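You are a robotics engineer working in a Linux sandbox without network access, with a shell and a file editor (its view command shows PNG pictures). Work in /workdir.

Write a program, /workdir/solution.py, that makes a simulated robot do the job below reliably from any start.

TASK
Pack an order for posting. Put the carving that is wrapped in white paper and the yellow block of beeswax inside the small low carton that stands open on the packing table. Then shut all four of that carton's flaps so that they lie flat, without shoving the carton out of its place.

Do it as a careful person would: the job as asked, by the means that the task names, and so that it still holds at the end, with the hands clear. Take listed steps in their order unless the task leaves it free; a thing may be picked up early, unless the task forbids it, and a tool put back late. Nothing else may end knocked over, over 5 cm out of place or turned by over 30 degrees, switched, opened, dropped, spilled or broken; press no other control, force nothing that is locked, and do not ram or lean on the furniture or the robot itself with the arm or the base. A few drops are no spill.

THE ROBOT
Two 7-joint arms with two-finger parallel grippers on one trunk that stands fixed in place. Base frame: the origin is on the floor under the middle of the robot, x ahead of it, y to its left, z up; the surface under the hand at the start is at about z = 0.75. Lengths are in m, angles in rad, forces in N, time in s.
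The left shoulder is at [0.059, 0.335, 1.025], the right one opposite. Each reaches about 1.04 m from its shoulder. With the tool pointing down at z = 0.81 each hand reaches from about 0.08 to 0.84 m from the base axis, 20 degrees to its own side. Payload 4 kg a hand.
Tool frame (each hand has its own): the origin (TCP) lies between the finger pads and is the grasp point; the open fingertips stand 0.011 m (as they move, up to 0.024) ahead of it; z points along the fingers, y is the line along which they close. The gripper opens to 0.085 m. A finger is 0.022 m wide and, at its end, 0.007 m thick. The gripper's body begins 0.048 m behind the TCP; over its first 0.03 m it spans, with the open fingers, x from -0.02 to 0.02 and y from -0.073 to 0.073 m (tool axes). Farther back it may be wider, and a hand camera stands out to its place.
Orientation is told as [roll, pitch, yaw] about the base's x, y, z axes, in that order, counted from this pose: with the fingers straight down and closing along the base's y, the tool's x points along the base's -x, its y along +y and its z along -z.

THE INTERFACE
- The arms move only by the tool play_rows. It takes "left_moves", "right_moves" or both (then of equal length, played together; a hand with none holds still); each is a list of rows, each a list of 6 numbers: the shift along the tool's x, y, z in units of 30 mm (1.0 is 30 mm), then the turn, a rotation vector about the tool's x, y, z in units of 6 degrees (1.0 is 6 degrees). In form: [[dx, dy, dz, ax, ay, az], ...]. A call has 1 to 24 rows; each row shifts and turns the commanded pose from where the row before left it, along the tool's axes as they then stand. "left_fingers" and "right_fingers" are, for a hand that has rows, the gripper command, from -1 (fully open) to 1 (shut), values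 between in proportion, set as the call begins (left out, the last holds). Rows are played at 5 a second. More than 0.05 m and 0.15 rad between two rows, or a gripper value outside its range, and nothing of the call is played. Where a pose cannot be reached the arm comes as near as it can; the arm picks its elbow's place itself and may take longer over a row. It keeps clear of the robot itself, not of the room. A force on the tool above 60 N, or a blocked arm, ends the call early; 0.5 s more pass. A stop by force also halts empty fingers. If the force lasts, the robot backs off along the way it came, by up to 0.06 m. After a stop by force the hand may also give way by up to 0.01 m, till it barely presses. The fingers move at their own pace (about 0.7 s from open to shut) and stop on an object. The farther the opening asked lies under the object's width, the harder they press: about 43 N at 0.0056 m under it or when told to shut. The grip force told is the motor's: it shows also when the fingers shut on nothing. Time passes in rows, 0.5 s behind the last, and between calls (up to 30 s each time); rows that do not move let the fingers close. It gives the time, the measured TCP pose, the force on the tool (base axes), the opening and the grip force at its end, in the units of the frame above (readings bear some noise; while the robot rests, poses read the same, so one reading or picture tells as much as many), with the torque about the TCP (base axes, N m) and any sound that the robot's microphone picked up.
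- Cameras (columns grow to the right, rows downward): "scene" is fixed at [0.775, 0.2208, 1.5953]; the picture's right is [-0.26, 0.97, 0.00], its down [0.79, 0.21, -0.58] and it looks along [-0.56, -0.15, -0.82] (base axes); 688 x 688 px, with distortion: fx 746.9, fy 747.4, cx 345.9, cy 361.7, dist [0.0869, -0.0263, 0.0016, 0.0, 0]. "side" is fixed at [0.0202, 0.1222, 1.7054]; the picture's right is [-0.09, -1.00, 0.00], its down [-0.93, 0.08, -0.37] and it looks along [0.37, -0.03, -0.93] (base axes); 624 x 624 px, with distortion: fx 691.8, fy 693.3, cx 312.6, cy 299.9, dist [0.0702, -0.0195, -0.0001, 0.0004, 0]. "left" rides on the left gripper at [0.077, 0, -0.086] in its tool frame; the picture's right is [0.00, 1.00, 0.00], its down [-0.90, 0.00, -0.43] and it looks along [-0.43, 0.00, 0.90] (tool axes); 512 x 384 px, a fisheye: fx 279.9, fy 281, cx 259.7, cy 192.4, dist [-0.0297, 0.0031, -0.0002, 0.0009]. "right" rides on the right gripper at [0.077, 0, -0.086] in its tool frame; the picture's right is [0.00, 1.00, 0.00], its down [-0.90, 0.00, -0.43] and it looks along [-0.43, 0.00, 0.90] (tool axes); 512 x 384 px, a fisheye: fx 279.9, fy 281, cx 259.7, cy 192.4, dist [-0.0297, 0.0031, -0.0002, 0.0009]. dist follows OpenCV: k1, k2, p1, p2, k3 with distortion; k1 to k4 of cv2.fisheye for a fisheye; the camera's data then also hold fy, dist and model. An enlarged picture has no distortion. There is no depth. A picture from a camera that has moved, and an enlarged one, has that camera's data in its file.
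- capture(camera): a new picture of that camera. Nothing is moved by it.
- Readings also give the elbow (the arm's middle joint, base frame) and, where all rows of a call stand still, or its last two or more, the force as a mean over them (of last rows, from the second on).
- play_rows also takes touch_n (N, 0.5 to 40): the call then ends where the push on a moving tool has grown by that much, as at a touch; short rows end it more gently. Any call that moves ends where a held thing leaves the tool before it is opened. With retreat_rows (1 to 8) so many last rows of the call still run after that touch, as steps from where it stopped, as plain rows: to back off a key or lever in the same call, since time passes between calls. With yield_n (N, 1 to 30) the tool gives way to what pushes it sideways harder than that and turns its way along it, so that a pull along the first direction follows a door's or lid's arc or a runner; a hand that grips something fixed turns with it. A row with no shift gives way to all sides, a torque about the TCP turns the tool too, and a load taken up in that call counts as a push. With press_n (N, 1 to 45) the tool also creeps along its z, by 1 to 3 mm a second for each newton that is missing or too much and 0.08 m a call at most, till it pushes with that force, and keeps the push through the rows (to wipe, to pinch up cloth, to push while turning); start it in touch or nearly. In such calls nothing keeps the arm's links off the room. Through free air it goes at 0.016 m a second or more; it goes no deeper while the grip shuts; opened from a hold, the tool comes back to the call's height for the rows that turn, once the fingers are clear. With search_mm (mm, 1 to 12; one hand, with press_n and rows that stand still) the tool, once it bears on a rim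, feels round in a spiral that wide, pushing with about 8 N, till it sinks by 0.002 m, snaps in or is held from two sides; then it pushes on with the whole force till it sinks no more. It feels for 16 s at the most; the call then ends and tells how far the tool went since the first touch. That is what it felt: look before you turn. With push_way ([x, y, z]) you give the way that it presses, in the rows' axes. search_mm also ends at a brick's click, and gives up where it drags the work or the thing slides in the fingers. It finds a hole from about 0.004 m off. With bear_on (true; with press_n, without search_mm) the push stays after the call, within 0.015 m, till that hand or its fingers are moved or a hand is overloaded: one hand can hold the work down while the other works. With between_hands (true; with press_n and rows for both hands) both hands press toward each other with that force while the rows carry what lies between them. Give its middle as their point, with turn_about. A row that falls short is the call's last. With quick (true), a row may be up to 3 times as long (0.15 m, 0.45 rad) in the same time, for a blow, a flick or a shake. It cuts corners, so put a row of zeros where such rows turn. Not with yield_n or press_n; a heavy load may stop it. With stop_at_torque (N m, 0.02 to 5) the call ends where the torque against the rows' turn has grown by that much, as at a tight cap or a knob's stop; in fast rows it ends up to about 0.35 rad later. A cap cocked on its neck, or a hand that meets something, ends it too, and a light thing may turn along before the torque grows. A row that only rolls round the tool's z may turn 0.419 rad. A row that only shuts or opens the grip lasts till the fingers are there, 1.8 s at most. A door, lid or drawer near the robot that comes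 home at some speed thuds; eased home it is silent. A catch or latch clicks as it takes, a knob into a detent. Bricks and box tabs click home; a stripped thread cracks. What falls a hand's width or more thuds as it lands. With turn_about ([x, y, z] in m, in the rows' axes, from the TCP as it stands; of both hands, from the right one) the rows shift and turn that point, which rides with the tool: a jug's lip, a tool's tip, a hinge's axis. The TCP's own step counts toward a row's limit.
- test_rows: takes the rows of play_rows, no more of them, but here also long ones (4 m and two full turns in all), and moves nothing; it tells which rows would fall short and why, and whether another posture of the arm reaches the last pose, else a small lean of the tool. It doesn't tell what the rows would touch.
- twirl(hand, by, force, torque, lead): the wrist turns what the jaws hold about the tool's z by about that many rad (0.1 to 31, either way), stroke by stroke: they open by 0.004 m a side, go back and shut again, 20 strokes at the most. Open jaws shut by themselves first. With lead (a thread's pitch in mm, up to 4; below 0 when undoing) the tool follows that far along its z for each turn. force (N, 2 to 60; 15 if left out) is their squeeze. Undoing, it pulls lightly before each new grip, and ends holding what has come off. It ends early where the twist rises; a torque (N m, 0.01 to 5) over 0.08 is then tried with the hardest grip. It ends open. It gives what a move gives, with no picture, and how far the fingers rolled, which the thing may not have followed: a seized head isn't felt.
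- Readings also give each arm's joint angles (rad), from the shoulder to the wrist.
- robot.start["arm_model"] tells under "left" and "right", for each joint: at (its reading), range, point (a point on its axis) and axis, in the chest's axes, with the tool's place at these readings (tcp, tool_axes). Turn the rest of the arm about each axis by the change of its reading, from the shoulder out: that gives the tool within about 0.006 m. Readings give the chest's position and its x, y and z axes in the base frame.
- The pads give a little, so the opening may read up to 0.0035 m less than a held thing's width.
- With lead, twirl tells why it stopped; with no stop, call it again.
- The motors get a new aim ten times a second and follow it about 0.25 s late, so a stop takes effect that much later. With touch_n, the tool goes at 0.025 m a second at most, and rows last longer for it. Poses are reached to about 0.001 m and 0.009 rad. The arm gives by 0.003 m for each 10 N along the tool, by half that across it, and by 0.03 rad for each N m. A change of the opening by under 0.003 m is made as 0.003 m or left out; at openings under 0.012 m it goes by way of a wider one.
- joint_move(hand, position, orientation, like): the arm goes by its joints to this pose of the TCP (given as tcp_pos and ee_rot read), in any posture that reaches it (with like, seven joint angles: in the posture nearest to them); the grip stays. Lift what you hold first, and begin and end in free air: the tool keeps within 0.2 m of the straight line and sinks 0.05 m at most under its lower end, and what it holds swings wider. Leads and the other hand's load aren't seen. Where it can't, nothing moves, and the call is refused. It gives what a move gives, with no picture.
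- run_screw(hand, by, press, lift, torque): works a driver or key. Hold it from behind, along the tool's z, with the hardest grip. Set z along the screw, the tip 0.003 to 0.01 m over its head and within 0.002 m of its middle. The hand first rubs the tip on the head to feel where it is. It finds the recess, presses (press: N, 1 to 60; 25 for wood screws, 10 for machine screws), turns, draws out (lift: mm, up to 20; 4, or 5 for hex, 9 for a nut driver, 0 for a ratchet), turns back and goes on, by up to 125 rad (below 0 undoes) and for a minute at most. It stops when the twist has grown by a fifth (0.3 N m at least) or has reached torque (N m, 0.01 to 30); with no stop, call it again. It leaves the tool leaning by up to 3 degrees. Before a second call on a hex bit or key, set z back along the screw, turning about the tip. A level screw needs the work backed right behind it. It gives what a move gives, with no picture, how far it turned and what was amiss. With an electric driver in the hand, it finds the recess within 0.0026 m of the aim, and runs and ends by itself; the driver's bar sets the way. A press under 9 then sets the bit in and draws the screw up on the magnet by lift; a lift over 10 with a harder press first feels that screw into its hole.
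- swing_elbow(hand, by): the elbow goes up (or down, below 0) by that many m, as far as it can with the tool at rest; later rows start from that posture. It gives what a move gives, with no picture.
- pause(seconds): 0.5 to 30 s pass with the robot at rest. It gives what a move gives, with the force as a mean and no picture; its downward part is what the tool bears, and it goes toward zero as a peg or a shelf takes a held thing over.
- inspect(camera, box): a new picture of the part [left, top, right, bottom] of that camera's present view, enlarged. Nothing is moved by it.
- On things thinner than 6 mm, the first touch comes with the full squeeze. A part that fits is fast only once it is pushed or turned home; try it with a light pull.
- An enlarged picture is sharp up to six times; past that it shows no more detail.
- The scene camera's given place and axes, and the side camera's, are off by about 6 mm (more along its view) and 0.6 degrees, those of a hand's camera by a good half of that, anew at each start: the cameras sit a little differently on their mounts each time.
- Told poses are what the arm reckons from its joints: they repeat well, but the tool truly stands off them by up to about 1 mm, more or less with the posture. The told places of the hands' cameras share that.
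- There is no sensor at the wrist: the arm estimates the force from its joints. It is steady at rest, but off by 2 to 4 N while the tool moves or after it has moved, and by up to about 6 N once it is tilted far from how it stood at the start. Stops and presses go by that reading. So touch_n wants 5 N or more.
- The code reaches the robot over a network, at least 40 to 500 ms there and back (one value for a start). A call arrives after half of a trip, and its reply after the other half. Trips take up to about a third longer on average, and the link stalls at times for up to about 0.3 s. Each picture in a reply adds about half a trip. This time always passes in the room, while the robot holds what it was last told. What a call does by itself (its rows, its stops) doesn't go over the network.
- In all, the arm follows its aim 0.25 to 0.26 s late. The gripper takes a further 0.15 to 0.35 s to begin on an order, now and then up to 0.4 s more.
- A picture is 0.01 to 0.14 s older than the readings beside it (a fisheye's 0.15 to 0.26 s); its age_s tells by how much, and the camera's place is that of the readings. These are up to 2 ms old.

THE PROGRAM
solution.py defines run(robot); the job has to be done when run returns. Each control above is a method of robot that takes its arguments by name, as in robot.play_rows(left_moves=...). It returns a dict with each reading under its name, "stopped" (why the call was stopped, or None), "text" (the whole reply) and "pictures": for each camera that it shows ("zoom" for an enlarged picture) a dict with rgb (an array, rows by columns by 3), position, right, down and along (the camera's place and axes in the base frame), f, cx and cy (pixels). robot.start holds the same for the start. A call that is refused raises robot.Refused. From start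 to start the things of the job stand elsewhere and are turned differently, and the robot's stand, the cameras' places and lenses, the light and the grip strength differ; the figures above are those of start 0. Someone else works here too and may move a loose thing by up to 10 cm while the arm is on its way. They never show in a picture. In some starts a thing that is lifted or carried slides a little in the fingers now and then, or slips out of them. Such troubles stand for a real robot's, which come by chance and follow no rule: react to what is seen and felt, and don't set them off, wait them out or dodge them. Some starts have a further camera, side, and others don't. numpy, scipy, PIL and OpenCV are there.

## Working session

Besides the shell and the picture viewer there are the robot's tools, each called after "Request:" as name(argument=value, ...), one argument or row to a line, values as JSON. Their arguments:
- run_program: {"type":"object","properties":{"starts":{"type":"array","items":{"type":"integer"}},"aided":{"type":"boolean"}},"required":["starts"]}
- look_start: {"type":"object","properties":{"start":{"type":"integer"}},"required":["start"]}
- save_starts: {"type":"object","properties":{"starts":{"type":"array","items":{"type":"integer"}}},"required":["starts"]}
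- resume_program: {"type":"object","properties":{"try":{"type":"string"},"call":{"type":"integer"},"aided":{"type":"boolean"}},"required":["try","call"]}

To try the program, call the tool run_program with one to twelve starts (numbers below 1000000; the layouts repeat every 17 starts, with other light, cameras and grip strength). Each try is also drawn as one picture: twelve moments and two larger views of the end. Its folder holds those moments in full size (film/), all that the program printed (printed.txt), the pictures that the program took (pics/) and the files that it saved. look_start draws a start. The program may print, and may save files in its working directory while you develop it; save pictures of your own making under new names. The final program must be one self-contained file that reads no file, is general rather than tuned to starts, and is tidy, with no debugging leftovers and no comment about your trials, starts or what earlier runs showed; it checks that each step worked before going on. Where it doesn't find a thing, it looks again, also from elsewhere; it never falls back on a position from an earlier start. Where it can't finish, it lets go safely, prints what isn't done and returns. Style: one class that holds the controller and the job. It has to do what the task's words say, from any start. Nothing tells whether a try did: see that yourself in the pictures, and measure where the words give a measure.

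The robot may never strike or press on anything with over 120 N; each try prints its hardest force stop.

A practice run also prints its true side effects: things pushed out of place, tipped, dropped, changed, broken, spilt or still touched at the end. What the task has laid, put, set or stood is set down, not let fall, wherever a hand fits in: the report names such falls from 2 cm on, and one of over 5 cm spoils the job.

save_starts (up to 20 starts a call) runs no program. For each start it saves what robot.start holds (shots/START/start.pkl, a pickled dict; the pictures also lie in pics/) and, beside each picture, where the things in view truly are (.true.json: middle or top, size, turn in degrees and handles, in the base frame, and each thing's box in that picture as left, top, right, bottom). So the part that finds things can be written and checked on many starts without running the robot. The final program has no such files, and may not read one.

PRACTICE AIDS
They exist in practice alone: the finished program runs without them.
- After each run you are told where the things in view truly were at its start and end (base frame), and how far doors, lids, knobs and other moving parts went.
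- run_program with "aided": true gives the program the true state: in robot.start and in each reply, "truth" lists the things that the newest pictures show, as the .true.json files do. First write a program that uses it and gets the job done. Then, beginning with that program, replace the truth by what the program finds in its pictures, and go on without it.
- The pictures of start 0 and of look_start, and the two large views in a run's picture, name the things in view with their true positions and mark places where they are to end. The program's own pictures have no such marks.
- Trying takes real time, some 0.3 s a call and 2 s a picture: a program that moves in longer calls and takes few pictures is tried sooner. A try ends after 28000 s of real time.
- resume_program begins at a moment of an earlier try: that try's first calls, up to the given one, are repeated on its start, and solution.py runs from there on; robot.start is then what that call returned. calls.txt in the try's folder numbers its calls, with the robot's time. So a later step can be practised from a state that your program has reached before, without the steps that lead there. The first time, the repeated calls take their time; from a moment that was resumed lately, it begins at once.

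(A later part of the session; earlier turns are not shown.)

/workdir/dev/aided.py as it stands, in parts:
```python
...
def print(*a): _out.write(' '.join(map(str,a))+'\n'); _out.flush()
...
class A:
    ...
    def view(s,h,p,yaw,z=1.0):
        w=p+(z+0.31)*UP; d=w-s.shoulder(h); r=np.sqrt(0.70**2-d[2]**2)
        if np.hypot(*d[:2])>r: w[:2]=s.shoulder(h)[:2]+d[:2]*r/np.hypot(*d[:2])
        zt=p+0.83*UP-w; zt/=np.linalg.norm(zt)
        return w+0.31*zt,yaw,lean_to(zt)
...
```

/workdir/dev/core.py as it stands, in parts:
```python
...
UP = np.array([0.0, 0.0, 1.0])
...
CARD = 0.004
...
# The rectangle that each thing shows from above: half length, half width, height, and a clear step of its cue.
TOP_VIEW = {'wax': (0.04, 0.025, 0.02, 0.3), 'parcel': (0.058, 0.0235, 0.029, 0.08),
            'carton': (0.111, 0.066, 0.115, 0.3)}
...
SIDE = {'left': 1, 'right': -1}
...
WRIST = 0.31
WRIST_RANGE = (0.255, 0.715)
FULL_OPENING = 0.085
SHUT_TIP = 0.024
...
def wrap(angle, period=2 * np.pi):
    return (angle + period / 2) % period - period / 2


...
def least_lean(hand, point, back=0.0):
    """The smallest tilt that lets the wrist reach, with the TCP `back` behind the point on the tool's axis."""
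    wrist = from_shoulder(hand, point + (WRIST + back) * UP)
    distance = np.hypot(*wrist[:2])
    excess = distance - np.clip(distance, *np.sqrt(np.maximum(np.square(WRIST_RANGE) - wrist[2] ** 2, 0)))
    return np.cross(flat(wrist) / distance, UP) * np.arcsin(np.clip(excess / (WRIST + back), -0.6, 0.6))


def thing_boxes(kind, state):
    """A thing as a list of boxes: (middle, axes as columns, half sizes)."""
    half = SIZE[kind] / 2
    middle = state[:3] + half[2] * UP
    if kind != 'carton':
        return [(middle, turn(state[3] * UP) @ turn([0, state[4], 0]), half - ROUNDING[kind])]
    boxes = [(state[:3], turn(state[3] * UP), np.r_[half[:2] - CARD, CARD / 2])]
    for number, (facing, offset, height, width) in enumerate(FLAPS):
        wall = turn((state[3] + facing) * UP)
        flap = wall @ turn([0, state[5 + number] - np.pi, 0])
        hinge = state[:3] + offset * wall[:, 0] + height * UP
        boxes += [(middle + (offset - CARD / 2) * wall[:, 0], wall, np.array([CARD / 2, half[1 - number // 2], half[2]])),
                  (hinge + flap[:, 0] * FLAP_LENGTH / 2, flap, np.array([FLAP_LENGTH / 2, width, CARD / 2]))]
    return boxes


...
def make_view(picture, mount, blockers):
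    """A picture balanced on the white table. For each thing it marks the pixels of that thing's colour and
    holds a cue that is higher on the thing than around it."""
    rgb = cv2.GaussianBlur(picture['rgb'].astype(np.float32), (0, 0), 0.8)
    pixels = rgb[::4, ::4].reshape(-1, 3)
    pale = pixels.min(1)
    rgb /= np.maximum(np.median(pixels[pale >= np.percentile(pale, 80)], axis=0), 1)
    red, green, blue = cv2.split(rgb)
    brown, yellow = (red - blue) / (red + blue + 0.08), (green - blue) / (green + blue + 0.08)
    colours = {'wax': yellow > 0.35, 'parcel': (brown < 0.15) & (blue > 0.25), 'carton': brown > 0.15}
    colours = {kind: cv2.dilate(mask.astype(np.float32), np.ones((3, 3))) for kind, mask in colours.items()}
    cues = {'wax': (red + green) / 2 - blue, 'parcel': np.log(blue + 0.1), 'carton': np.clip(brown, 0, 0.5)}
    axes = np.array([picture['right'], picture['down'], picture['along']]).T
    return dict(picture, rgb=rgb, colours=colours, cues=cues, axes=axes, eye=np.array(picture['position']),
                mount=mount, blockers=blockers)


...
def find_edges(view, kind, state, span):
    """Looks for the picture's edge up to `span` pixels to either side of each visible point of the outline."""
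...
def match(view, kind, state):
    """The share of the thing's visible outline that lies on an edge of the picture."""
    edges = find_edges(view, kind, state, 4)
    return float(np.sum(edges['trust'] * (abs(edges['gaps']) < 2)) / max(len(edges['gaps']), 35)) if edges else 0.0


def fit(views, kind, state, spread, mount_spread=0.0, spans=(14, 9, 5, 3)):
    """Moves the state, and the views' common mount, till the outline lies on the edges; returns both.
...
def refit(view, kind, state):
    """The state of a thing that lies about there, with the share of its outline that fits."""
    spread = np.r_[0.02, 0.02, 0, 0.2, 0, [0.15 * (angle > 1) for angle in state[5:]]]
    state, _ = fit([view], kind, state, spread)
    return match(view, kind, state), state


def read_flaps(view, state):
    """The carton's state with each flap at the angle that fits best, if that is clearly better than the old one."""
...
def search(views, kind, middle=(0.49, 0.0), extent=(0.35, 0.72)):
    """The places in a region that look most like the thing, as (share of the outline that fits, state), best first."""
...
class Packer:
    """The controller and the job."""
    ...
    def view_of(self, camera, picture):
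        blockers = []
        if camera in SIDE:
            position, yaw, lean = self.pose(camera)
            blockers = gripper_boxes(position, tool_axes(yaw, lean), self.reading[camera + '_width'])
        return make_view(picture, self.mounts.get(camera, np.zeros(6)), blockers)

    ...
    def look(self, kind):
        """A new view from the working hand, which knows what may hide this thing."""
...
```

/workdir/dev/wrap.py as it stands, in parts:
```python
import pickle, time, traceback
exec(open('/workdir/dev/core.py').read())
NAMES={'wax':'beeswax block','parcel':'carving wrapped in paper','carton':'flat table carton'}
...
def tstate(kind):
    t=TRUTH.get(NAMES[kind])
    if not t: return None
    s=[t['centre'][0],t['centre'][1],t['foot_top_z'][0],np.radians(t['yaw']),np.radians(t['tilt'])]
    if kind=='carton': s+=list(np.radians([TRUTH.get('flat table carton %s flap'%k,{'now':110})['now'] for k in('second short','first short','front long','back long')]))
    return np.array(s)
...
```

Request:
run_program(
  starts=[8,15],
  aided=true,
)

```text
start 8: the program ran to its end; ended at 324 s after 158 calls; force stops 0; side effects: none; picture: runs/008_start8/film.png
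truly, at the start (base frame, m): carving wrapped in paper middle [0.423, -0.27, 0.766], turned 0.0 degrees; flat table carton top [0.405, -0.035, 0.753], turned -99.0 degrees; beeswax block middle [0.272, 0.368, 0.762], turned -67.0 degrees; flat table carton first short flap middle [0.421, 0.067, 0.841], turned to 110.0 degrees (shut 0.0, open 110.0); flat table carton second short flap middle [0.389, -0.137, 0.841], turned to 110.0 degrees (shut 0.0, open 110.0); flat table carton front long flap middle [0.347, -0.026, 0.846], turned to 110.0 degrees (shut 0.0, open 110.0); flat table carton back long flap middle [0.463, -0.044, 0.846], turned to 110.0 degrees (shut 0.0, open 110.0); tall table carton first short flap middle [0.62, 0.287, 0.894], turned to -0.0 degrees (shut 0.0, open 110.0); tall table carton back long flap middle [0.613, 0.342, 0.899], turned to -0.0 degrees (shut 0.0, open 110.0); tall table carton front long flap middle [0.669, 0.311, 0.899], turned to -0.0 degrees (shut 0.0, open 110.0); flat table carton middle [0.405, -0.035, 0.783], turned -99.0 degrees; tall table carton second short flap middle [0.662, 0.366, 0.894], turned to -0.0 degrees (shut 0.0, open 110.0); tall table carton middle [0.641, 0.326, 0.821], turned 62.0 degrees; dark red pen middle [0.627, 0.113, 0.757], turned 78.0 degrees
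truly, at the end (base frame, m): carving wrapped in paper middle [0.4, -0.061, 0.77], turned 83.0 degrees; flat table carton top [0.405, -0.035, 0.753], turned -99.0 degrees; beeswax block middle [0.415, 0.03, 0.766], turned 170.0 degrees; flat table carton first short flap middle [0.416, 0.035, 0.818], turned to -0.0 degrees (shut 0.0, open 110.0); flat table carton second short flap middle [0.394, -0.105, 0.818], turned to -0.0 degrees (shut 0.0, open 110.0); flat table carton front long flap middle [0.334, -0.024, 0.834], turned to 154.2 degrees (shut 0.0, open 110.0); flat table carton back long flap middle [0.474, -0.045, 0.837], turned to 144.3 degrees (shut 0.0, open 110.0); tall table carton back long flap middle [0.613, 0.342, 0.899], turned to -0.0 degrees (shut 0.0, open 110.0); tall table carton second short flap middle [0.662, 0.366, 0.894], turned to -0.0 degrees (shut 0.0, open 110.0); tall table carton first short flap middle [0.62, 0.287, 0.894], turned to -0.0 degrees (shut 0.0, open 110.0); tall table carton front long flap middle [0.669, 0.311, 0.899], turned to -0.0 degrees (shut 0.0, open 110.0); tall table carton middle [0.641, 0.326, 0.821], turned 62.0 degrees; pale pink wrapping sheet middle [0.704, -0.46, 0.764], its own corners [[0.769, -0.585, 0.764], [0.795, -0.356, 0.776], [0.638, -0.338, 0.781], [0.613, -0.565, 0.75]], 100% lying open
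truly, parts that move: flat table carton first short flap turns from 0 (shut) to 110 (open) degrees: 110 at the start, -0 to 110 on the way, -0 at the end; flat table carton second short flap turns from 0 (shut) to 110 (open) degrees: 110 at the start, -0 to 110.1 on the way, -0 at the end; flat table carton front long flap turns from 0 (shut) to 110 (open) degrees: 110 at the start, 110 to 154.2 on the way, 154.2 at the end; flat table carton back long flap turns from 0 (shut) to 110 (open) degrees: 110 at the start, 110 to 144.3 on the way, 144.3 at the end; tall table carton first short flap turns from 0 (shut) to 110 (open) degrees: -0 at the start, -0 to -0 on the way, -0 at the end; tall table carton back long flap turns from 0 (shut) to 110 (open) degrees: -0 at the start, -0 to -0 on the way, -0 at the end; tall table carton front long flap turns from 0 (shut) to 110 (open) degrees: -0 at the start, -0 to -0 on the way, -0 at the end; tall table carton second short flap turns from 0 (shut) to 110 (open) degrees: -0 at the start, -0 to -0 on the way, -0 at the end
Stopped: a flap does not lie flat. Not done: shut the flaps.

start 15: the program ran to its end; ended at 246 s after 115 calls; force stops 0; side effects: none; picture: runs/008_start15/film.png
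truly, at the start (base frame, m): carving wrapped in paper middle [0.389, -0.315, 0.766], turned -161.0 degrees; flat table carton top [0.331, -0.122, 0.753], turned 95.0 degrees; beeswax block middle [0.359, 0.081, 0.762], turned 11.0 degrees; flat table carton first short flap middle [0.34, -0.225, 0.841], turned to 110.0 degrees (shut 0.0, open 110.0); flat table carton second short flap middle [0.322, -0.019, 0.841], turned to 110.0 degrees (shut 0.0, open 110.0); flat table carton front long flap middle [0.389, -0.117, 0.846], turned to 110.0 degrees (shut 0.0, open 110.0); flat table carton back long flap middle [0.273, -0.127, 0.846], turned to 110.0 degrees (shut 0.0, open 110.0); tall table carton first short flap middle [0.67, 0.237, 0.894], turned to -0.0 degrees (shut 0.0, open 110.0); dark red pen middle [0.677, 0.063, 0.757], turned 78.0 degrees; tall table carton front long flap middle [0.719, 0.261, 0.899], turned to -0.0 degrees (shut 0.0, open 110.0); tall table carton back long flap middle [0.663, 0.292, 0.899], turned to -0.0 degrees (shut 0.0, open 110.0); flat table carton middle [0.331, -0.122, 0.783], turned 95.0 degrees; tall table carton second short flap middle [0.712, 0.316, 0.894], turned to -0.0 degrees (shut 0.0, open 110.0); tall table carton middle [0.691, 0.276, 0.821], turned 62.0 degrees; white wrapping sheet middle [0.797, -0.119, 0.751], its own corners [[0.867, -0.358, 0.751], [0.986, 0.045, 0.751], [0.727, 0.121, 0.752], [0.608, -0.282, 0.75]], 100% lying open; white wrapping sheet middle [0.806, -0.128, 0.751], its own corners [[0.886, -0.364, 0.751], [0.988, 0.044, 0.751], [0.726, 0.109, 0.751], [0.624, -0.299, 0.75]], 100% lying open
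truly, at the end (base frame, m): carving wrapped in paper middle [0.336, -0.149, 0.77], turned -85.0 degrees; flat table carton top [0.331, -0.122, 0.753], turned 95.0 degrees; beeswax block middle [0.324, -0.057, 0.766], turned 4.0 degrees; flat table carton first short flap middle [0.338, -0.192, 0.818], turned to -0.0 degrees (shut 0.0, open 110.0); flat table carton second short flap middle [0.325, -0.051, 0.818], turned to -0.0 degrees (shut 0.0, open 110.0); flat table carton front long flap middle [0.357, -0.119, 0.823], turned to -0.0 degrees (shut 0.0, open 110.0); flat table carton back long flap middle [0.306, -0.124, 0.823], turned to -0.0 degrees (shut 0.0, open 110.0); tall table carton back long flap middle [0.663, 0.292, 0.899], turned to -0.0 degrees (shut 0.0, open 110.0); tall table carton first short flap middle [0.67, 0.237, 0.894], turned to -0.0 degrees (shut 0.0, open 110.0)
truly, parts that move: flat table carton first short flap turns from 0 (shut) to 110 (open) degrees: 110 at the start, -0 to 110 on the way, -0 at the end; flat table carton second short flap turns from 0 (shut) to 110 (open) degrees: 110 at the start, -0 to 110 on the way, -0 at the end; flat table carton front long flap turns from 0 (shut) to 110 (open) degrees: 110 at the start, -0 to 154.2 on the way, -0 at the end; flat table carton back long flap turns from 0 (shut) to 110 (open) degrees: 110 at the start, -0 to 149.7 on the way, -0 at the end; tall table carton first short flap turns from 0 (shut) to 110 (open) degrees: -0 at the start, -0 to -0 on the way, -0 at the end; tall table carton front long flap turns from 0 (shut) to 110 (open) degrees: -0 at the start, -0 to -0 on the way, -0 at the end; tall table carton back long flap turns from 0 (shut) to 110 (open) degrees: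 -0 at the start, -0 to -0 on the way, -0 at the end; tall table carton second short flap turns from 0 (shut) to 110 (open) degrees: -0 at the start, -0 to -0 on the way, -0 at the end
Stopped: a flap does not lie flat. Not done: shut the flaps.
```

```bash
cd /workdir; cut -c1-230 runs/008_start8/notes.txt; echo; cut -c1-230 runs/008_start15/notes.txt
```

```text
  8  29.5   recognise ['carton'] left -> True #7 share 0.93 err [-0.7 -1.2  0. ] 0.4 tilt 0 flaps [112. 110. 110. 110.] true [110. 110. 110. 110.]
  8  29.5  measure_carton [] left -> None err [-0.8 -0.5  0. ] 0.4 tilt 0 flaps [111. 110. 110. 111.] true [110. 110. 110. 110.] mount [ 0.8  0.4 -0.   0.6 -0.5 -0.4]
 10  33.3  recognise ['wax'] left -> True #8 share 1.00 err [-0.4 -0.3  0. ] 0.3 tilt 0
 10  33.3   choose_grasp ['wax'] left -> (np.float64(0.0), np.float64(5.119239645839787)) 
 14  45.2   recognise ['wax'] left -> False #9 share 0.57 err [-0.4 -0.3  0. ] 0.3 tilt 0
 14  45.2  pick ['wax'] left -> False None w 0.0745 q [-2.334, -0.719, -1.559, 2.471, -0.918, 0.949, -0.534]
 17  50.3   recognise ['carton'] left -> True #10 share 0.93 err [-1.2  0.3  0. ] 0.3 tilt 0 flaps [110. 111. 110. 110.] true [110. 110. 110. 110.]
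 17  50.3  measure_carton [] left -> None err [-1.2  0.3  0. ] 0.3 tilt 0 flaps [110. 111. 110. 110.] true [110. 110. 110. 110.] mount [ 0.8  0.4 -0.   0.6 -0.5 -0.4]
 19  53.9  recognise ['wax'] left -> True #11 share 0.83 err [ 0.  -1.7  0. ] -0.3 tilt 0
 19  53.9   choose_grasp ['wax'] left -> (np.float64(0.0), np.float64(5.1083792499757745)) 
 23  61.1   recognise ['wax'] left -> False #12 share 0.53 err [ 0.  -1.7  0. ] -0.3 tilt 0
 23  61.1  pick ['wax'] left -> False None w 0.0745 q [-2.339, -0.667, -1.613, 2.471, -0.897, 0.895, -0.572]
 26  66.2   recognise ['carton'] left -> True #13 share 0.91 err [-1.3  0.2  0. ] 0.3 tilt 0 flaps [110. 112. 110. 110.] true [110. 110. 110. 110.]
 26  66.2  measure_carton [] left -> None err [-1.3  0.2  0. ] 0.3 tilt 0 flaps [110. 112. 110. 110.] true [110. 110. 110. 110.] mount [ 0.8  0.4 -0.   0.6 -0.5 -0.4]
 28  69.8  recognise ['wax'] left -> True #14 share 0.83 err [ 0.2 -2.7  0. ] -0.3 tilt 0
 28  69.8   choose_grasp ['wax'] left -> (np.float64(0.0), np.float64(5.108883766477526)) 
 32  77.0   recognise ['wax'] left -> False #15 share 0.47 err [ 0.2 -2.7  0. ] -0.3 tilt 0
 32  77.0  pick ['wax'] left -> False None w 0.0745 q [-2.332, -0.63, -1.651, 2.47, -0.871, 0.85, -0.628]
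 35  82.1   recognise ['carton'] left -> True #16 share 0.91 err [-1.   0.4  0. ] 0.3 tilt 0 flaps [110. 112. 110. 110.] true [110. 110. 110. 110.]
 35  82.1  measure_carton [] left -> None err [-1.   0.4  0. ] 0.3 tilt 0 flaps [110. 112. 110. 110.] true [110. 110. 110. 110.] mount [ 0.8  0.4 -0.   0.6 -0.5 -0.4]
 37  85.6  recognise ['wax'] left -> True #17 share 0.88 err [-0.4 -1.   0. ] -0.4 tilt 0
 37  85.6   choose_grasp ['wax'] left -> (np.float64(0.0), np.float64(5.10627995524699)) 
 41  92.7   recognise ['wax'] left -> False #18 share 0.57 err [-0.4 -1.   0. ] -0.4 tilt 0
 41  92.7  pick ['wax'] left -> False None w 0.0745 q [-2.367, -0.574, -1.716, 2.468, -0.831, 0.798, -0.675]
 44  97.8   recognise ['carton'] left -> True #19 share 0.91 err [-1.   0.1  0. ] 0.3 tilt 0 flaps [110. 112. 110. 110.] true [110. 110. 110. 110.]
 44  97.8  measure_carton [] left -> None err [-1.   0.1  0. ] 0.3 tilt 0 flaps [110. 112. 110. 110.] true [110. 110. 110. 110.] mount [ 0.8  0.4 -0.   0.6 -0.5 -0.4]
 46 101.3  recognise ['wax'] left -> True #20 share 0.81 err [ 0.3 -2.9  0. ] 0.1 tilt 0
 46 101.3   choose_grasp ['wax'] left -> (np.float64(0.0), np.float64(5.114989438864488)) 
 50 108.5   recognise ['wax'] left -> False #21 share 0.47 err [ 0.3 -2.9  0. ] 0.1 tilt 0
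 50 108.5  pick ['wax'] left -> False None w 0.0745 q [-2.374, -0.525, -1.777, 2.47, -0.787, 0.744, -0.763]
 53 113.6   recognise ['carton'] left -> True #22 share 0.92 err [-1.  0.  0.] 0.2 tilt 0 flaps [110. 112. 110. 110.] true [110. 110. 110. 110.]
 53 113.6  measure_carton [] left -> None err [-1.  0.  0.] 0.2 tilt 0 flaps [110. 112. 110. 110.] true [110. 110. 110. 110.] mount [ 0.8  0.4 -0.   0.6 -0.5 -0.4]
 55 117.3  recognise ['wax'] left -> True #23 share 0.83 err [-0.6 -0.5  0. ] -0.4 tilt 0
 55 117.3   choose_grasp ['wax'] left -> (np.float64(0.0), np.float64(5.106798802411653)) 
 59 124.4   recognise ['wax'] left -> False #24 share 0.56 err [-0.6 -0.5  0. ] -0.4 tilt 0
 59 124.4  pick ['wax'] left -> False None w 0.0745 q [-2.417, -0.497, -1.824, 2.471, -0.766, 0.717, -0.763]
 62 129.5   recognise ['carton'] left -> True #25 share 0.93 err [-1.2  0.6  0. ] 0.3 tilt 0 flaps [110. 111. 110. 110.] true [110. 110. 110. 110.]
 62 129.5  measure_carton [] left -> None err [-1.2  0.6  0. ] 0.3 tilt 0 flaps [110. 111. 110. 110.] true [110. 110. 110. 110.] mount [ 0.8  0.4 -0.   0.6 -0.5 -0.4]
 64 133.0  recognise ['wax'] left -> True #26 share 0.95 err [-0.2 -1.8  0. ] -0.4 tilt 0
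 64 133.0   choose_grasp ['wax'] left -> (np.float64(0.0), np.float64(5.106827242315153)) 
 68 140.1   recognise ['wax'] left -> False #27 share 0.52 err [-0.2 -1.8  0. ] -0.4 tilt 0
 68 140.1  pick ['wax'] left -> False None w 0.0745 q [-2.423, -0.482, -1.854, 2.464, -0.737, 0.705, -0.815]
 71 145.2   recognise ['carton'] left -> True #28 share 0.92 err [-1.2  0.5  0. ] 0.3 tilt 0 flaps [110. 111. 110. 110.] true [110. 110. 110. 110.]
 71 145.2  measure_carton [] left -> None err [-1.2  0.5  0. ] 0.3 tilt 0 flaps [110. 111. 110. 110.] true [110. 110. 110. 110.] mount [ 0.8  0.4 -0.   0.6 -0.5 -0.4]
 73 148.7  recognise ['wax'] left -> True #29 share 0.83 err [-0.4 -1.7  0. ] -0.3 tilt 0
 73 148.7   choose_grasp ['wax'] left -> (np.float64(0.0), np.float64(5.107898567451622)) 
 77 155.8   recognise ['wax'] left -> True #30 share 0.62 err [-0.3 -0.3  0. ] 0.1 tilt 0
 80 163.8  pick ['wax'] left -> True ('wax', np.float64(0.0), np.float64(0.026000000000000023)) w 0.0516 q [-1.82, -0.342, -1.26, 2.297, -0.391, 0.993, -1.175]
 82 168.0   measure_grip [] left -> None #31 held [ 0.2 26.6] err [ 0.1 -0.5  3.8] 0.0 tilt 6 carton 0.87 err [-1.  -0.2  0. ] 0.3 tilt 0 flaps [110. 111. 110. 110.] true [110. 110. 110. 110.]
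 86 178.8   set_down [] left -> None 
 86 178.8  put_in ['wax'] left -> None 
 88 179.9  recognise ['wax'] left -> True #32 share 0.84 err [-0.3 -0.6 -1. ] 0.0 tilt 0
 97 195.2   recognise ['wax'] left -> True #33 share 0.89 err [-46.6   6.6  -4. ] 0.9 tilt 0
 97 195.2  make_room [] left -> None [65.4 40.1]
102 210.6   recognise ['carton'] right -> True #35 share 0.88 err [-1.   4.7  0. ] 0.6 tilt 0 flaps [106. 109. 109. 108.] true [110. 110. 110. 110.]
102 210.6  measure_carton [] right -> None err [-1.8  2.   0. ] 0.5 tilt 0 flaps [109. 110. 110. 110.] true [110. 110. 110. 110.] mount [ 1.5  0.  -3.3  0.8  1.6  0.4]
104 213.4  recognise ['parcel'] right -> True #36 share 1.00 err [-0.4  1.8  0. ] 0.0 tilt 0
104 213.4   choose_grasp ['parcel'] right -> (np.float64(0.0), np.float64(3.1417252563722293)) 
108 220.9   recognise ['parcel'] right -> False #37 share 0.13 err [-35.4 -70.2   0. ] 0.0 tilt 0
108 220.9  pick ['parcel'] right -> False None w 0.0719 q [0.038, 0.463, -0.169, 2.054, 0.124, 0.639, -0.288]
111 226.1   recognise ['carton'] right -> True #38 share 0.94 err [-1.5  2.   0. ] 0.4 tilt 0 flaps [110. 111. 109. 110.] true [110. 110. 110. 110.]
111 226.1  measure_carton [] right -> None err [-1.5  2.   0. ] 0.4 tilt 0 flaps [110. 111. 109. 110.] true [110. 110. 110. 110.] mount [ 1.5  0.  -3.3  0.8  1.6  0.4]
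113 229.6  recognise ['parcel'] right -> True #39 share 0.63 err [-0.6  2.   0. ] -1.4 tilt 0
113 229.6   choose_grasp ['parcel'] right -> (np.float64(0.0235), np.float64(3.1174466095436753)) 
117 237.3   recognise ['parcel'] right -> True #40 share 0.95 err [-4.6  1.8  0. ] 0.2 tilt 0
120 244.5  pick ['parcel'] right -> True ('parcel', np.float64(0.0235), np.float64(0.03500000000000003)) w 0.0499 q [0.155, 0.431, -0.216, 1.698, 0.103, 1.023, -0.401]
122 247.6   measure_grip [] right -> None #41 held [17.8 35.4] err [-0.2  2.4 -1.3] 0.2 tilt 0 carton 0.94 err [-1.4  2.1  0. ] 0.4 tilt 0 flaps [110. 111. 109. 110.] true [110. 110. 110. 110.]
126 257.7   set_down [] right -> None 
126 257.7  put_in ['parcel'] right -> None 
128 258.8  recognise ['parcel'] right -> True #42 share 0.87 err [-1.7  1.6 -1. ] -0.4 tilt 0
131 262.3    recognise ['carton'] right -> True #43 share 0.91 err [-2.1  2.2  0. ] 0.4 tilt 0 flaps [109. 112. 145. 147.] true [110.  110.  154.1 144.2]
131 262.3   measure_carton [] right -> None err [-2.1  2.2  0. ] 0.4 tilt 0 flaps [109. 112. 145. 147.] true [110.  110.  154.1 144.2] mount [ 1.5  0.  -3.3  0.8  1.6  0.4]
135 273.5    MOVE short [0.413, 0.036, 0.837] [0.2 0.7 7. ] stopped in row 5 (right hand): the force [-0.1, -0.8, 3.1] 
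135 273.5   fold [0] right -> True h 2.0
140 286.1    MOVE short [0.392, -0.102, 0.837] [ 0.2 -0.3  6.9] stopped in row 4 (right hand): the force [-0.6, 0.0, 1.0] 
140 286.1   fold [1] right -> True h 1.9
147 300.9    MOVE short [0.413, 0.036, 0.837] [0.2 0.7 7. ] stopped in row 5 (right hand): the force [-1.0, -1.5, 2.5] 
147 300.9   fold [0] right -> True h 2.0
154 315.8    MOVE short [0.413, 0.036, 0.837] [ 0.2 -0.4  7. ] stopped in row 4 (right hand): the force [0.2, 0.8, 2.1] 
154 315.8   fold [0] right -> True h 2.0

  8  28.0   recognise ['carton'] left -> True #7 share 0.85 err [2.2 0.1 0. ] -0.2 tilt 0 flaps [109. 110. 108. 109.] true [110. 110. 110. 110.]
  8  28.0  measure_carton [] left -> None err [-0.1 -0.   0. ] -0.2 tilt 0 flaps [110. 110. 110. 110.] true [110. 110. 110. 110.] mount [ 1.3 -0.9 -2.4  1.1  0.9  0.1]
 10  32.9  recognise ['wax'] left -> True #8 share 1.00 err [1.2 0.2 0. ] -0.1 tilt 0
 10  32.9   choose_grasp ['wax'] left -> (np.float64(0.0), np.float64(3.331521020868649)) 
 14  39.8   recognise ['wax'] left -> True #9 share 0.98 err [-0.2  0.6  0. ] -0.1 tilt 0
 17  46.7  pick ['wax'] left -> True ('wax', np.float64(0.0), np.float64(0.026000000000000023)) w 0.0502 q [0.257, 0.38, -0.581, 1.845, 0.248, 0.991, -1.134]
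 19  48.4   measure_grip [] left -> None #10 held [-1.1 24.7] err [ 1.4 -0.6  1.7] -0.1 tilt 0 carton 0.78 err [-0.9 -0.6  0. ] -0.3 tilt 0 flaps [110. 110. 110. 110.] true [110. 110. 110. 110.]
 23  58.3   set_down [] left -> None 
 23  58.3  put_in ['wax'] left -> None 
 25  59.3  recognise ['wax'] left -> True #11 share 0.86 err [ 0.9  0.1 -1. ] -0.2 tilt 0
 34  73.0   recognise ['wax'] left -> True #12 share 0.78 err [-0.5 -0.2 -4. ] -0.2 tilt 0
 34  73.0  make_room [] left -> None [65.7 40.1]
 39  87.5   recognise ['carton'] right -> True #14 share 0.92 err [1.3 1.6 0. ] -0.1 tilt 0 flaps [116. 111. 110. 113.] true [110. 110. 110. 110.]
 39  87.5  measure_carton [] right -> None err [ 2.1 -0.1  0. ] -0.2 tilt 0 flaps [112. 111. 110. 111.] true [110. 110. 110. 110.] mount [ 0.6 -2.4  0.7  1.1  0.  -0.1]
 41  90.3  recognise ['parcel'] right -> True #15 share 1.00 err [ 3.4 -0.1  0. ] -0.3 tilt 0
 41  90.3   choose_grasp ['parcel'] right -> (np.float64(0.0), np.float64(3.4681123775063254)) 
 45  97.1   recognise ['parcel'] right -> True #16 share 0.91 err [2.2 0.4 0. ] -0.1 tilt 0
 48 103.6  pick ['parcel'] right -> True ('parcel', np.float64(0.0), np.float64(0.03500000000000003)) w 0.0502 q [-0.456, 0.253, -0.6, 2.014, 0.176, 0.927, 0.089]
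 50 106.4   measure_grip [] right -> None #17 held [ 0.4 36.4] err [0.1 1.9 2.4] -0.4 tilt 0 carton 0.81 err [1.8 1.1 0. ] -0.3 tilt 0 flaps [112. 111. 110. 111.] true [110. 110. 110. 110.]
 54 115.5   set_down [] right -> None 
 54 115.5  put_in ['parcel'] right -> None 
 56 116.7  recognise ['parcel'] right -> True #18 share 0.93 err [ 1.7  0.9 -1. ] 0.2 tilt 0
 59 119.5    recognise ['carton'] right -> True #19 share 0.94 err [2.1 1.  0. ] -0.1 tilt 0 flaps [110. 113. 152. 148.] true [110.  110.  154.  149.5]
 59 119.5   measure_carton [] right -> None err [2.1 1.  0. ] -0.1 tilt 0 flaps [110. 113. 152. 148.] true [110.  110.  154.  149.5] mount [ 0.6 -2.4  0.7  1.1  0.  -0.1]
 63 130.4    MOVE short [0.327, -0.051, 0.837] [0.4 0.4 6.9] stopped in row 4 (right hand): the force [-0.8, 0.8, 1.6] 
 63 130.4   fold [0] right -> True h 1.9
 68 142.1    MOVE short [0.339, -0.191, 0.837] [-0.1 -0.6  7.2] stopped in row 4 (right hand): the force [1.0, 0.7, 1.5] 
 68 142.1   fold [1] right -> True h 2.2
 75 155.6    MOVE short [0.327, -0.051, 0.837] [-0.4  1.1  7. ] stopped in row 4 (right hand): the force [-1.4, 1.4, 1.4] 
 75 155.6   fold [0] right -> True h 2.0
 82 171.1    MOVE short [0.354, -0.119, 0.842] [0.9 0.2 6.8] stopped in row 4 (right hand): the force [-1.6, 0.4, 1.0] 
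 82 171.1   fold [2] right -> True h 1.8
 87 184.3    MOVE short [0.313, -0.123, 0.842] [-0.2  0.2  6.8] stopped in row 4 (right hand): the force [0.9, 0.2, 1.0] 
 87 184.3   fold [3] right -> True h 1.8
 94 198.9    MOVE short [0.355, -0.119, 0.842] [1.1 0.4 6.6] stopped in row 5 (right hand): the force [-0.7, -0.8, 0.9] 
 94 198.9   fold [2] right -> True h 1.6
 99 211.6    MOVE short [0.313, -0.123, 0.842] [-0.5  0.6  6.6] stopped in row 4 (right hand): the force [-0.7, -0.1, 1.0] 
 99 211.6   fold [3] right -> True h 1.6
106 226.3    MOVE short [0.355, -0.119, 0.842] [1.  0.8 7. ] stopped in row 5 (right hand): the force [0.6, -1.0, 2.1] 
106 226.3   fold [2] right -> True h 2.0
111 239.1    MOVE short [0.313, -0.123, 0.842] [-0.8 -0.   6.8] stopped in row 4 (right hand): the force [-0.5, 0.1, 1.7] 
111 239.1   fold [3] right -> True h 1.8
```

```bash
cd /workdir; cat > dev/data.py <<'E'
import pickle,json,glob,sys
exec(open('/workdir/dev/core.py').read())
np.set_printoptions(precision=2,suppress=True,linewidth=170)
NAMES={'wax':'beeswax block','parcel':'carving wrapped in paper','carton':'flat table carton'}
def tstate(T,kind):
    t=T[NAMES[kind]]
    s=[t['centre'][0],t['centre'][1],t['foot_top_z'][0],np.radians(t['yaw']),0]
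    if kind=='carton': s+=list(np.radians([T.get('flat table carton %s flap'%k,{'now':110})['now'] for k in('second short','first short','front long','back long')]))
    return np.array(s)
class _R: pass
def mkview(e,kind=None):
    r=_R(); r.start=e['read']; p=Packer(r); p.mounts={e['cam']:e.get('mount',np.zeros(6))}; p.hand=e['cam']; p.held=e.get('held'); p.where=e.get('where',{})
    v=p.view_of(e['cam'],e['pic']); v['raw']=e['pic']['rgb']; v['p']=p
    if kind: p.capture=lambda c:v; p.look(kind)
    return v
def load(run): return pickle.load(open(f'/workdir/runs/{run}/log.pkl','rb'))
def draw(view,kind,state,scale=2,im=None,gamma=0.7,label=''):
    if im is None: im=cv2.resize(((view['raw'][:,:,::-1]/255.)**gamma*255).astype(np.uint8),None,fx=scale,fy=scale,interpolation=cv2.INTER_CUBIC)
    e=find_edges(view,kind,state,4)
    if e is not None:
        for t,n,g,w in zip(e['targets'],e['normals'],e['gaps'],e['trust']):
            q=(t-n*g+0.5)*scale-0.5
            cv2.circle(im,(int(q[0]*16),int(q[1]*16)),20,(0,255,0) if w>0.5 and abs(g)<2 else (0,0,255),-1,cv2.LINE_AA,4)
    cv2.putText(im,f'{label} {match(view,kind,state):.2f}',(5,18),0,0.6,(255,0,0),2)
    return im
def tile(ims,n,out='/workdir/dev/t.png'):
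    h=max(i.shape[0] for i in ims); w=max(i.shape[1] for i in ims)
    ims=[np.pad(i,((0,h-i.shape[0]),(0,w-i.shape[1]),(0,0))) for i in ims]
    while len(ims)%n: ims.append(np.zeros_like(ims[0]))
    cv2.imwrite(out,np.vstack([np.hstack(ims[k:k+n]) for k in range(0,len(ims),n)]))
E
cat > /tmp/j.py <<'E'
import sys; sys.path.insert(0,'/workdir/dev')
from data import *
A=load('008_start8'); B=load('008_start15'); ims=[]
for n in(9,12,39):
    k='wax' if n<30 else 'parcel'
    v=mkview(A[n],k); s=refit(v,k,tstate(A[n]['truth'],k))[1]; ims.append(draw(v,k,s,1.3,label=n)); print(A[n]['read']['left_tcp_pos'],A[n]['read']['left_ee_rot'],A[n]['pic'].get('age_s'))
for L,n in((A,44),(B,20),(B,22)):
    v=mkview(L[n],'carton'); s=L[n]['where']['carton']; r=read_flaps(v,s); ims.append(draw(v,'carton',s,1.3,label=n)); print(np.degrees(s[5:]),np.degrees(r[5:]),match(v,'carton',r))
tile(ims,3)
E
python /tmp/j.py
```

```text
[0.2709, 0.3682, 0.8399] [-0.023, 0.009, -1.162] 0.208
[0.2721, 0.366, 0.8398] [-0.021, 0.003, -1.175] 0.219
[0.4203, 0.5499, 1.0999] [-0.002, 0.0, -2.596] 0.208
[  0.     0.   144.63 146.55] [ 75.     0.   144.63 146.55] 0.9003965854644775
[  0.     0.   152.23 147.66] [ 80.     0.   152.23 147.66] 0.9043919444084167
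[0. 0. 0. 0.] [75. 55. 75. 80.] 0.7365385890007019
```

View /workdir/dev/t.png

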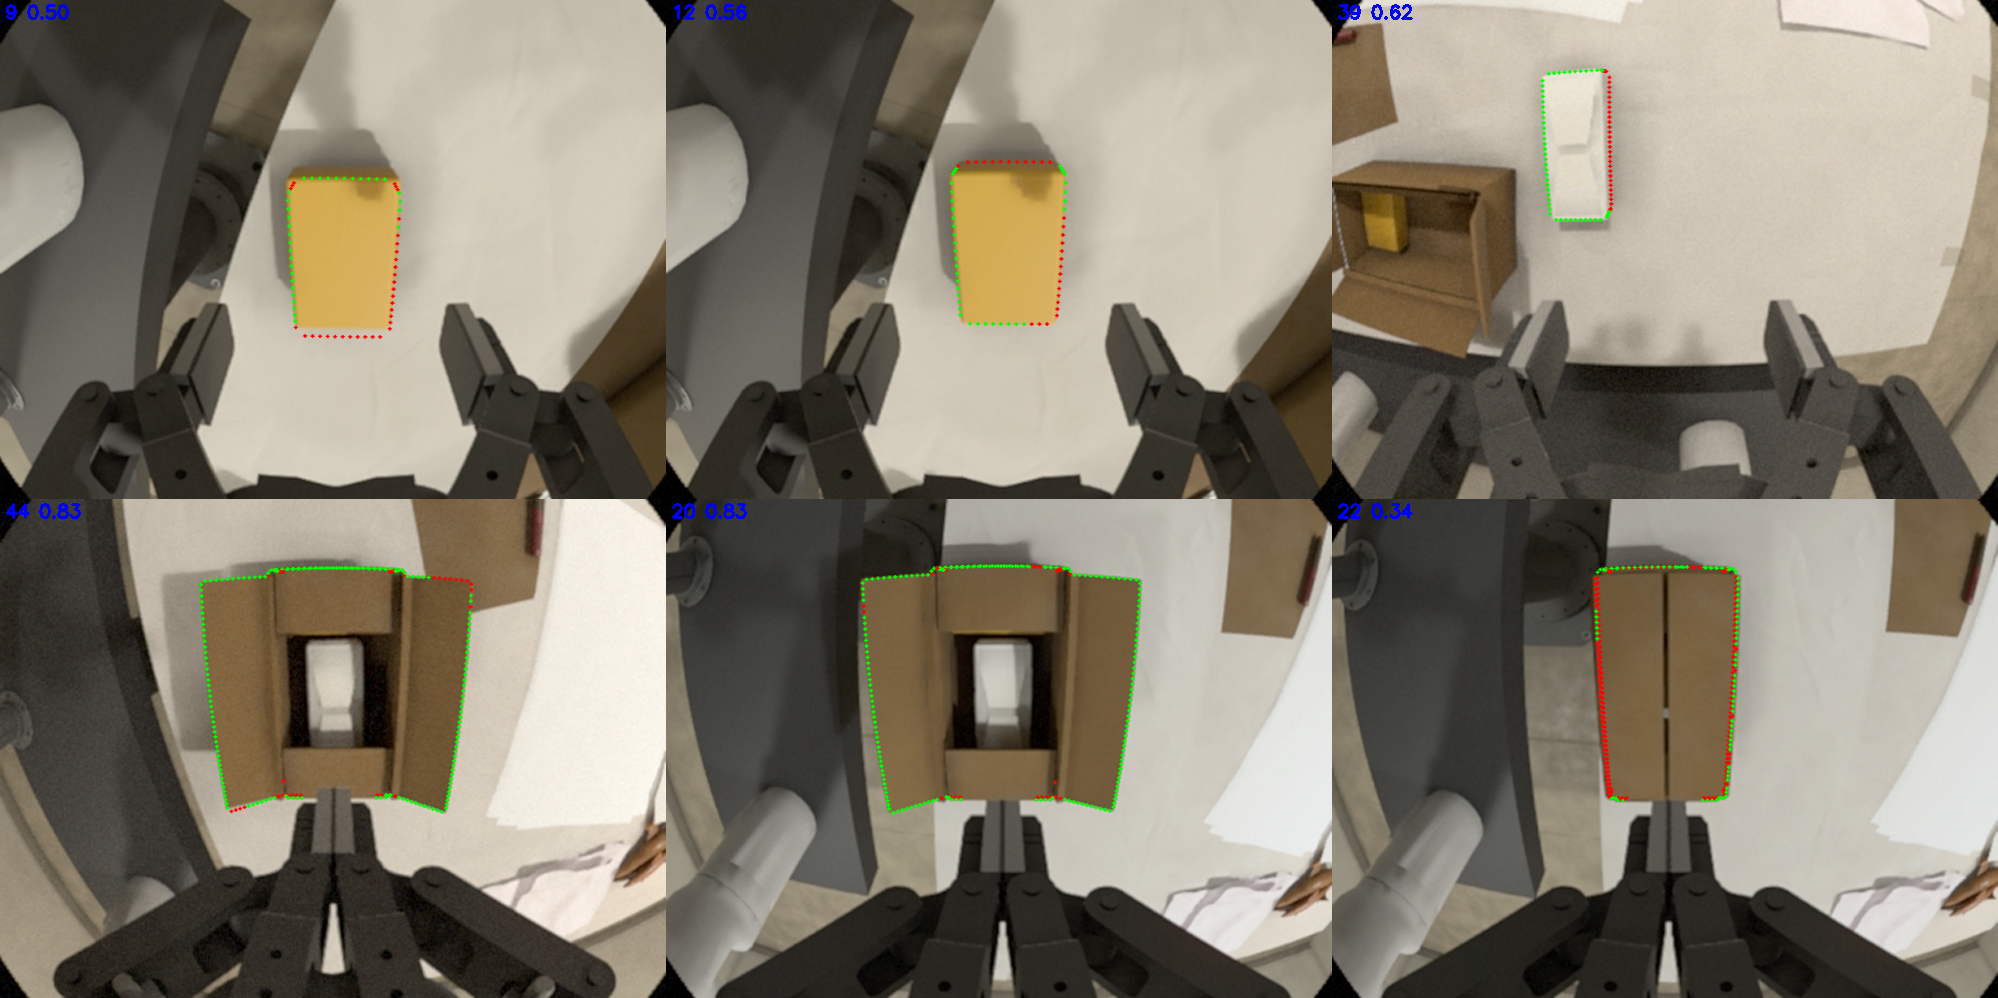

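```bash
cd /workdir; python - <<'E'
s=open('dev/core.py').read()
def rep(a,b,n=1):
    global s
    assert s.count(a)>=1,a
    s=s.replace(a,b)
rep("""    cues = {'wax': (red + green) / 2 - blue,""","""    cues = {'wax': np.clip(yellow, 0.1, 0.42),""")
rep("TOP_VIEW = {'wax': (0.04, 0.025, 0.02, 0.3)","TOP_VIEW = {'wax': (0.04, 0.025, 0.02, 0.15)")
rep("""    distance = np.hypot(*wrist[:2])
    excess = distance - np.clip(distance, *np.sqrt(np.maximum(np.square(WRIST_RANGE) - wrist[2] ** 2, 0)))
""","""    distance = np.hypot(*wrist[:2])
    # Nearer in, the elbow would fold up fully, or the upper arm would swing back past the upright.
    nearest = np.sqrt(max(0.255 ** 2 - wrist[2] ** 2, 0.335 ** 2 - (wrist[2] - 0.42) ** 2))
    excess = distance - np.clip(distance, nearest, np.sqrt(0.715 ** 2 - wrist[2] ** 2))
""")
rep("WRIST_RANGE = (0.255, 0.715)\n","")
rep("""        boxes += [(middle + (offset - CARD / 2) * wall[:, 0], wall, np.array([CARD / 2, half[1 - number // 2], half[2]])),
""","""        wall_half = np.array([CARD, 2 * half[1 - number // 2], height - CARD / 2]) / 2
        boxes += [(state[:3] + wall @ [offset - CARD / 2, 0, wall_half[2]], wall, wall_half),
""")
rep("""    middle = state[:3] + half[2] * UP
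    if kind != 'carton':
        return [(middle, turn""","""    if kind != 'carton':
        return [(state[:3] + half[2] * UP, turn""")
rep("""    edges = find_edges(view, kind, state, 4)
    return float(np.sum(edges['trust'] * (abs(edges['gaps']) < 2)) / max(len(edges['gaps']), 35)) if edges else 0.0
""","""    slack = max(2, 0.002 * view['f'] / np.linalg.norm(state[:3] - view['eye']))
    edges = find_edges(view, kind, state, np.ceil(slack) + 2)
    return float(np.sum(edges['trust'] * (abs(edges['gaps']) < slack)) / max(len(edges['gaps']), 35)) if edges else 0.0
""")
open('dev/core.py','w').write(s)
E
cat > dev/ev.py <<'E'
import sys; sys.path.insert(0,'/workdir/dev')
from data import *
import re
# evaluate refit on logged close views
for run in sys.argv[2:]:
    L=load(run)
    for n,e in enumerate(L):
        m=re.search(sys.argv[1],e['tag'])
        if not m or e['cam'] not in SIDE: continue
        tag=e['tag']; k='wax' if 'wax' in tag or tag=='make_room' else 'parcel' if 'parcel' in tag else 'carton'
        if tag.startswith('put_in'): k='carton'
        v=mkview(e,k); T=tstate(e['truth'],k)
        sh,s=refit(v,k,e['where'][k])
        print(run[4:],n,tag,'z%.2f'%e['read'][e['cam']+'_tcp_pos'][2],'%.2f'%sh,((s-T)[:2]*1000).round(1),np.degrees(wrap(s[3]-T[3],np.pi)).round(1),np.degrees(s[5:]).round() if k=='carton' else '')
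E
cat > /tmp/j.py <<'E'
import sys; sys.path.insert(0,'/workdir/dev')
from data import *
A=load('008_start8'); B=load('008_start15'); ims=[]
print([(i,e['tag']) for i,e in enumerate(B)])
for n in(8,9,11,12,14,15,32,33):
    k='wax'; v=mkview(A[n],k); T=tstate(A[n]['truth'],k); sh,s=refit(v,k,A[n]['where'][k]); print(n,round(sh,2),(s-T)[:2]*1000)
for L,n in((A,44),(A,45),(B,20),(B,22),(B,23),(B,24)):
    v=mkview(L[n],'carton'); s=L[n]['where']['carton'].copy(); s[5:][s[5:]<1.6]=0
    r,_=fit([v],'carton',s,[.02,.02,0,.2,0,.15,.15,.15,.15]); ims.append(draw(v,'carton',r,2,label=n)[60:520,250:800]); print(np.degrees(s[5:]),np.degrees(r[5:]),match(v,'carton',r))
tile(ims,3)
E
python /tmp/j.py
```

```text
[(0, 'start'), (1, 'start'), (2, 'start'), (3, 'start'), (4, 'start'), (5, 'start'), (6, 'measure_carton'), (7, 'measure_carton'), (8, 'start'), (9, 'pick_wax'), (10, 'put_in_wax'), (11, 'start'), (12, 'make_room'), (13, 'measure_carton'), (14, 'measure_carton'), (15, 'start'), (16, 'pick_parcel'), (17, 'put_in_parcel'), (18, 'start'), (19, 'measure_carton'), (20, 'shut_flaps'), (21, 'shut_flaps'), (22, 'shut_flaps'), (23, 'shut_flaps'), (24, 'shut_flaps')]
8 1.0 [-0.38 -0.29]
9 0.55 [-0.39 -0.27]
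11 0.97 [-0.29 -0.88]
12 0.57 [-0.63 -0.36]
14 0.76 [ 0.16 -2.65]
15 0.61 [-0.58 -0.26]
32 0.6 [-1.29 -0.22]
33 0.57 [-1.13 -0.9 ]
[  0.     0.   144.63 146.55] [  2.8    0.72 145.67 151.81] 0.8776203989982605
[  0.     0.   146.41 153.04] [  2.97   0.73 145.13 152.69] 0.8595861196517944
[  0.     0.   152.23 147.66] [ -1.63   0.82 153.07 150.37] 0.8666368722915649
[0. 0. 0. 0.] [-0.71  0.11 -3.75  0.23] 0.5431445837020874
[0. 0. 0. 0.] [-0.92  0.13 -4.65  0.24] 0.5323063135147095
[0. 0. 0. 0.] [-0.72  0.14 -5.07  0.24] 0.5431836247444153
```

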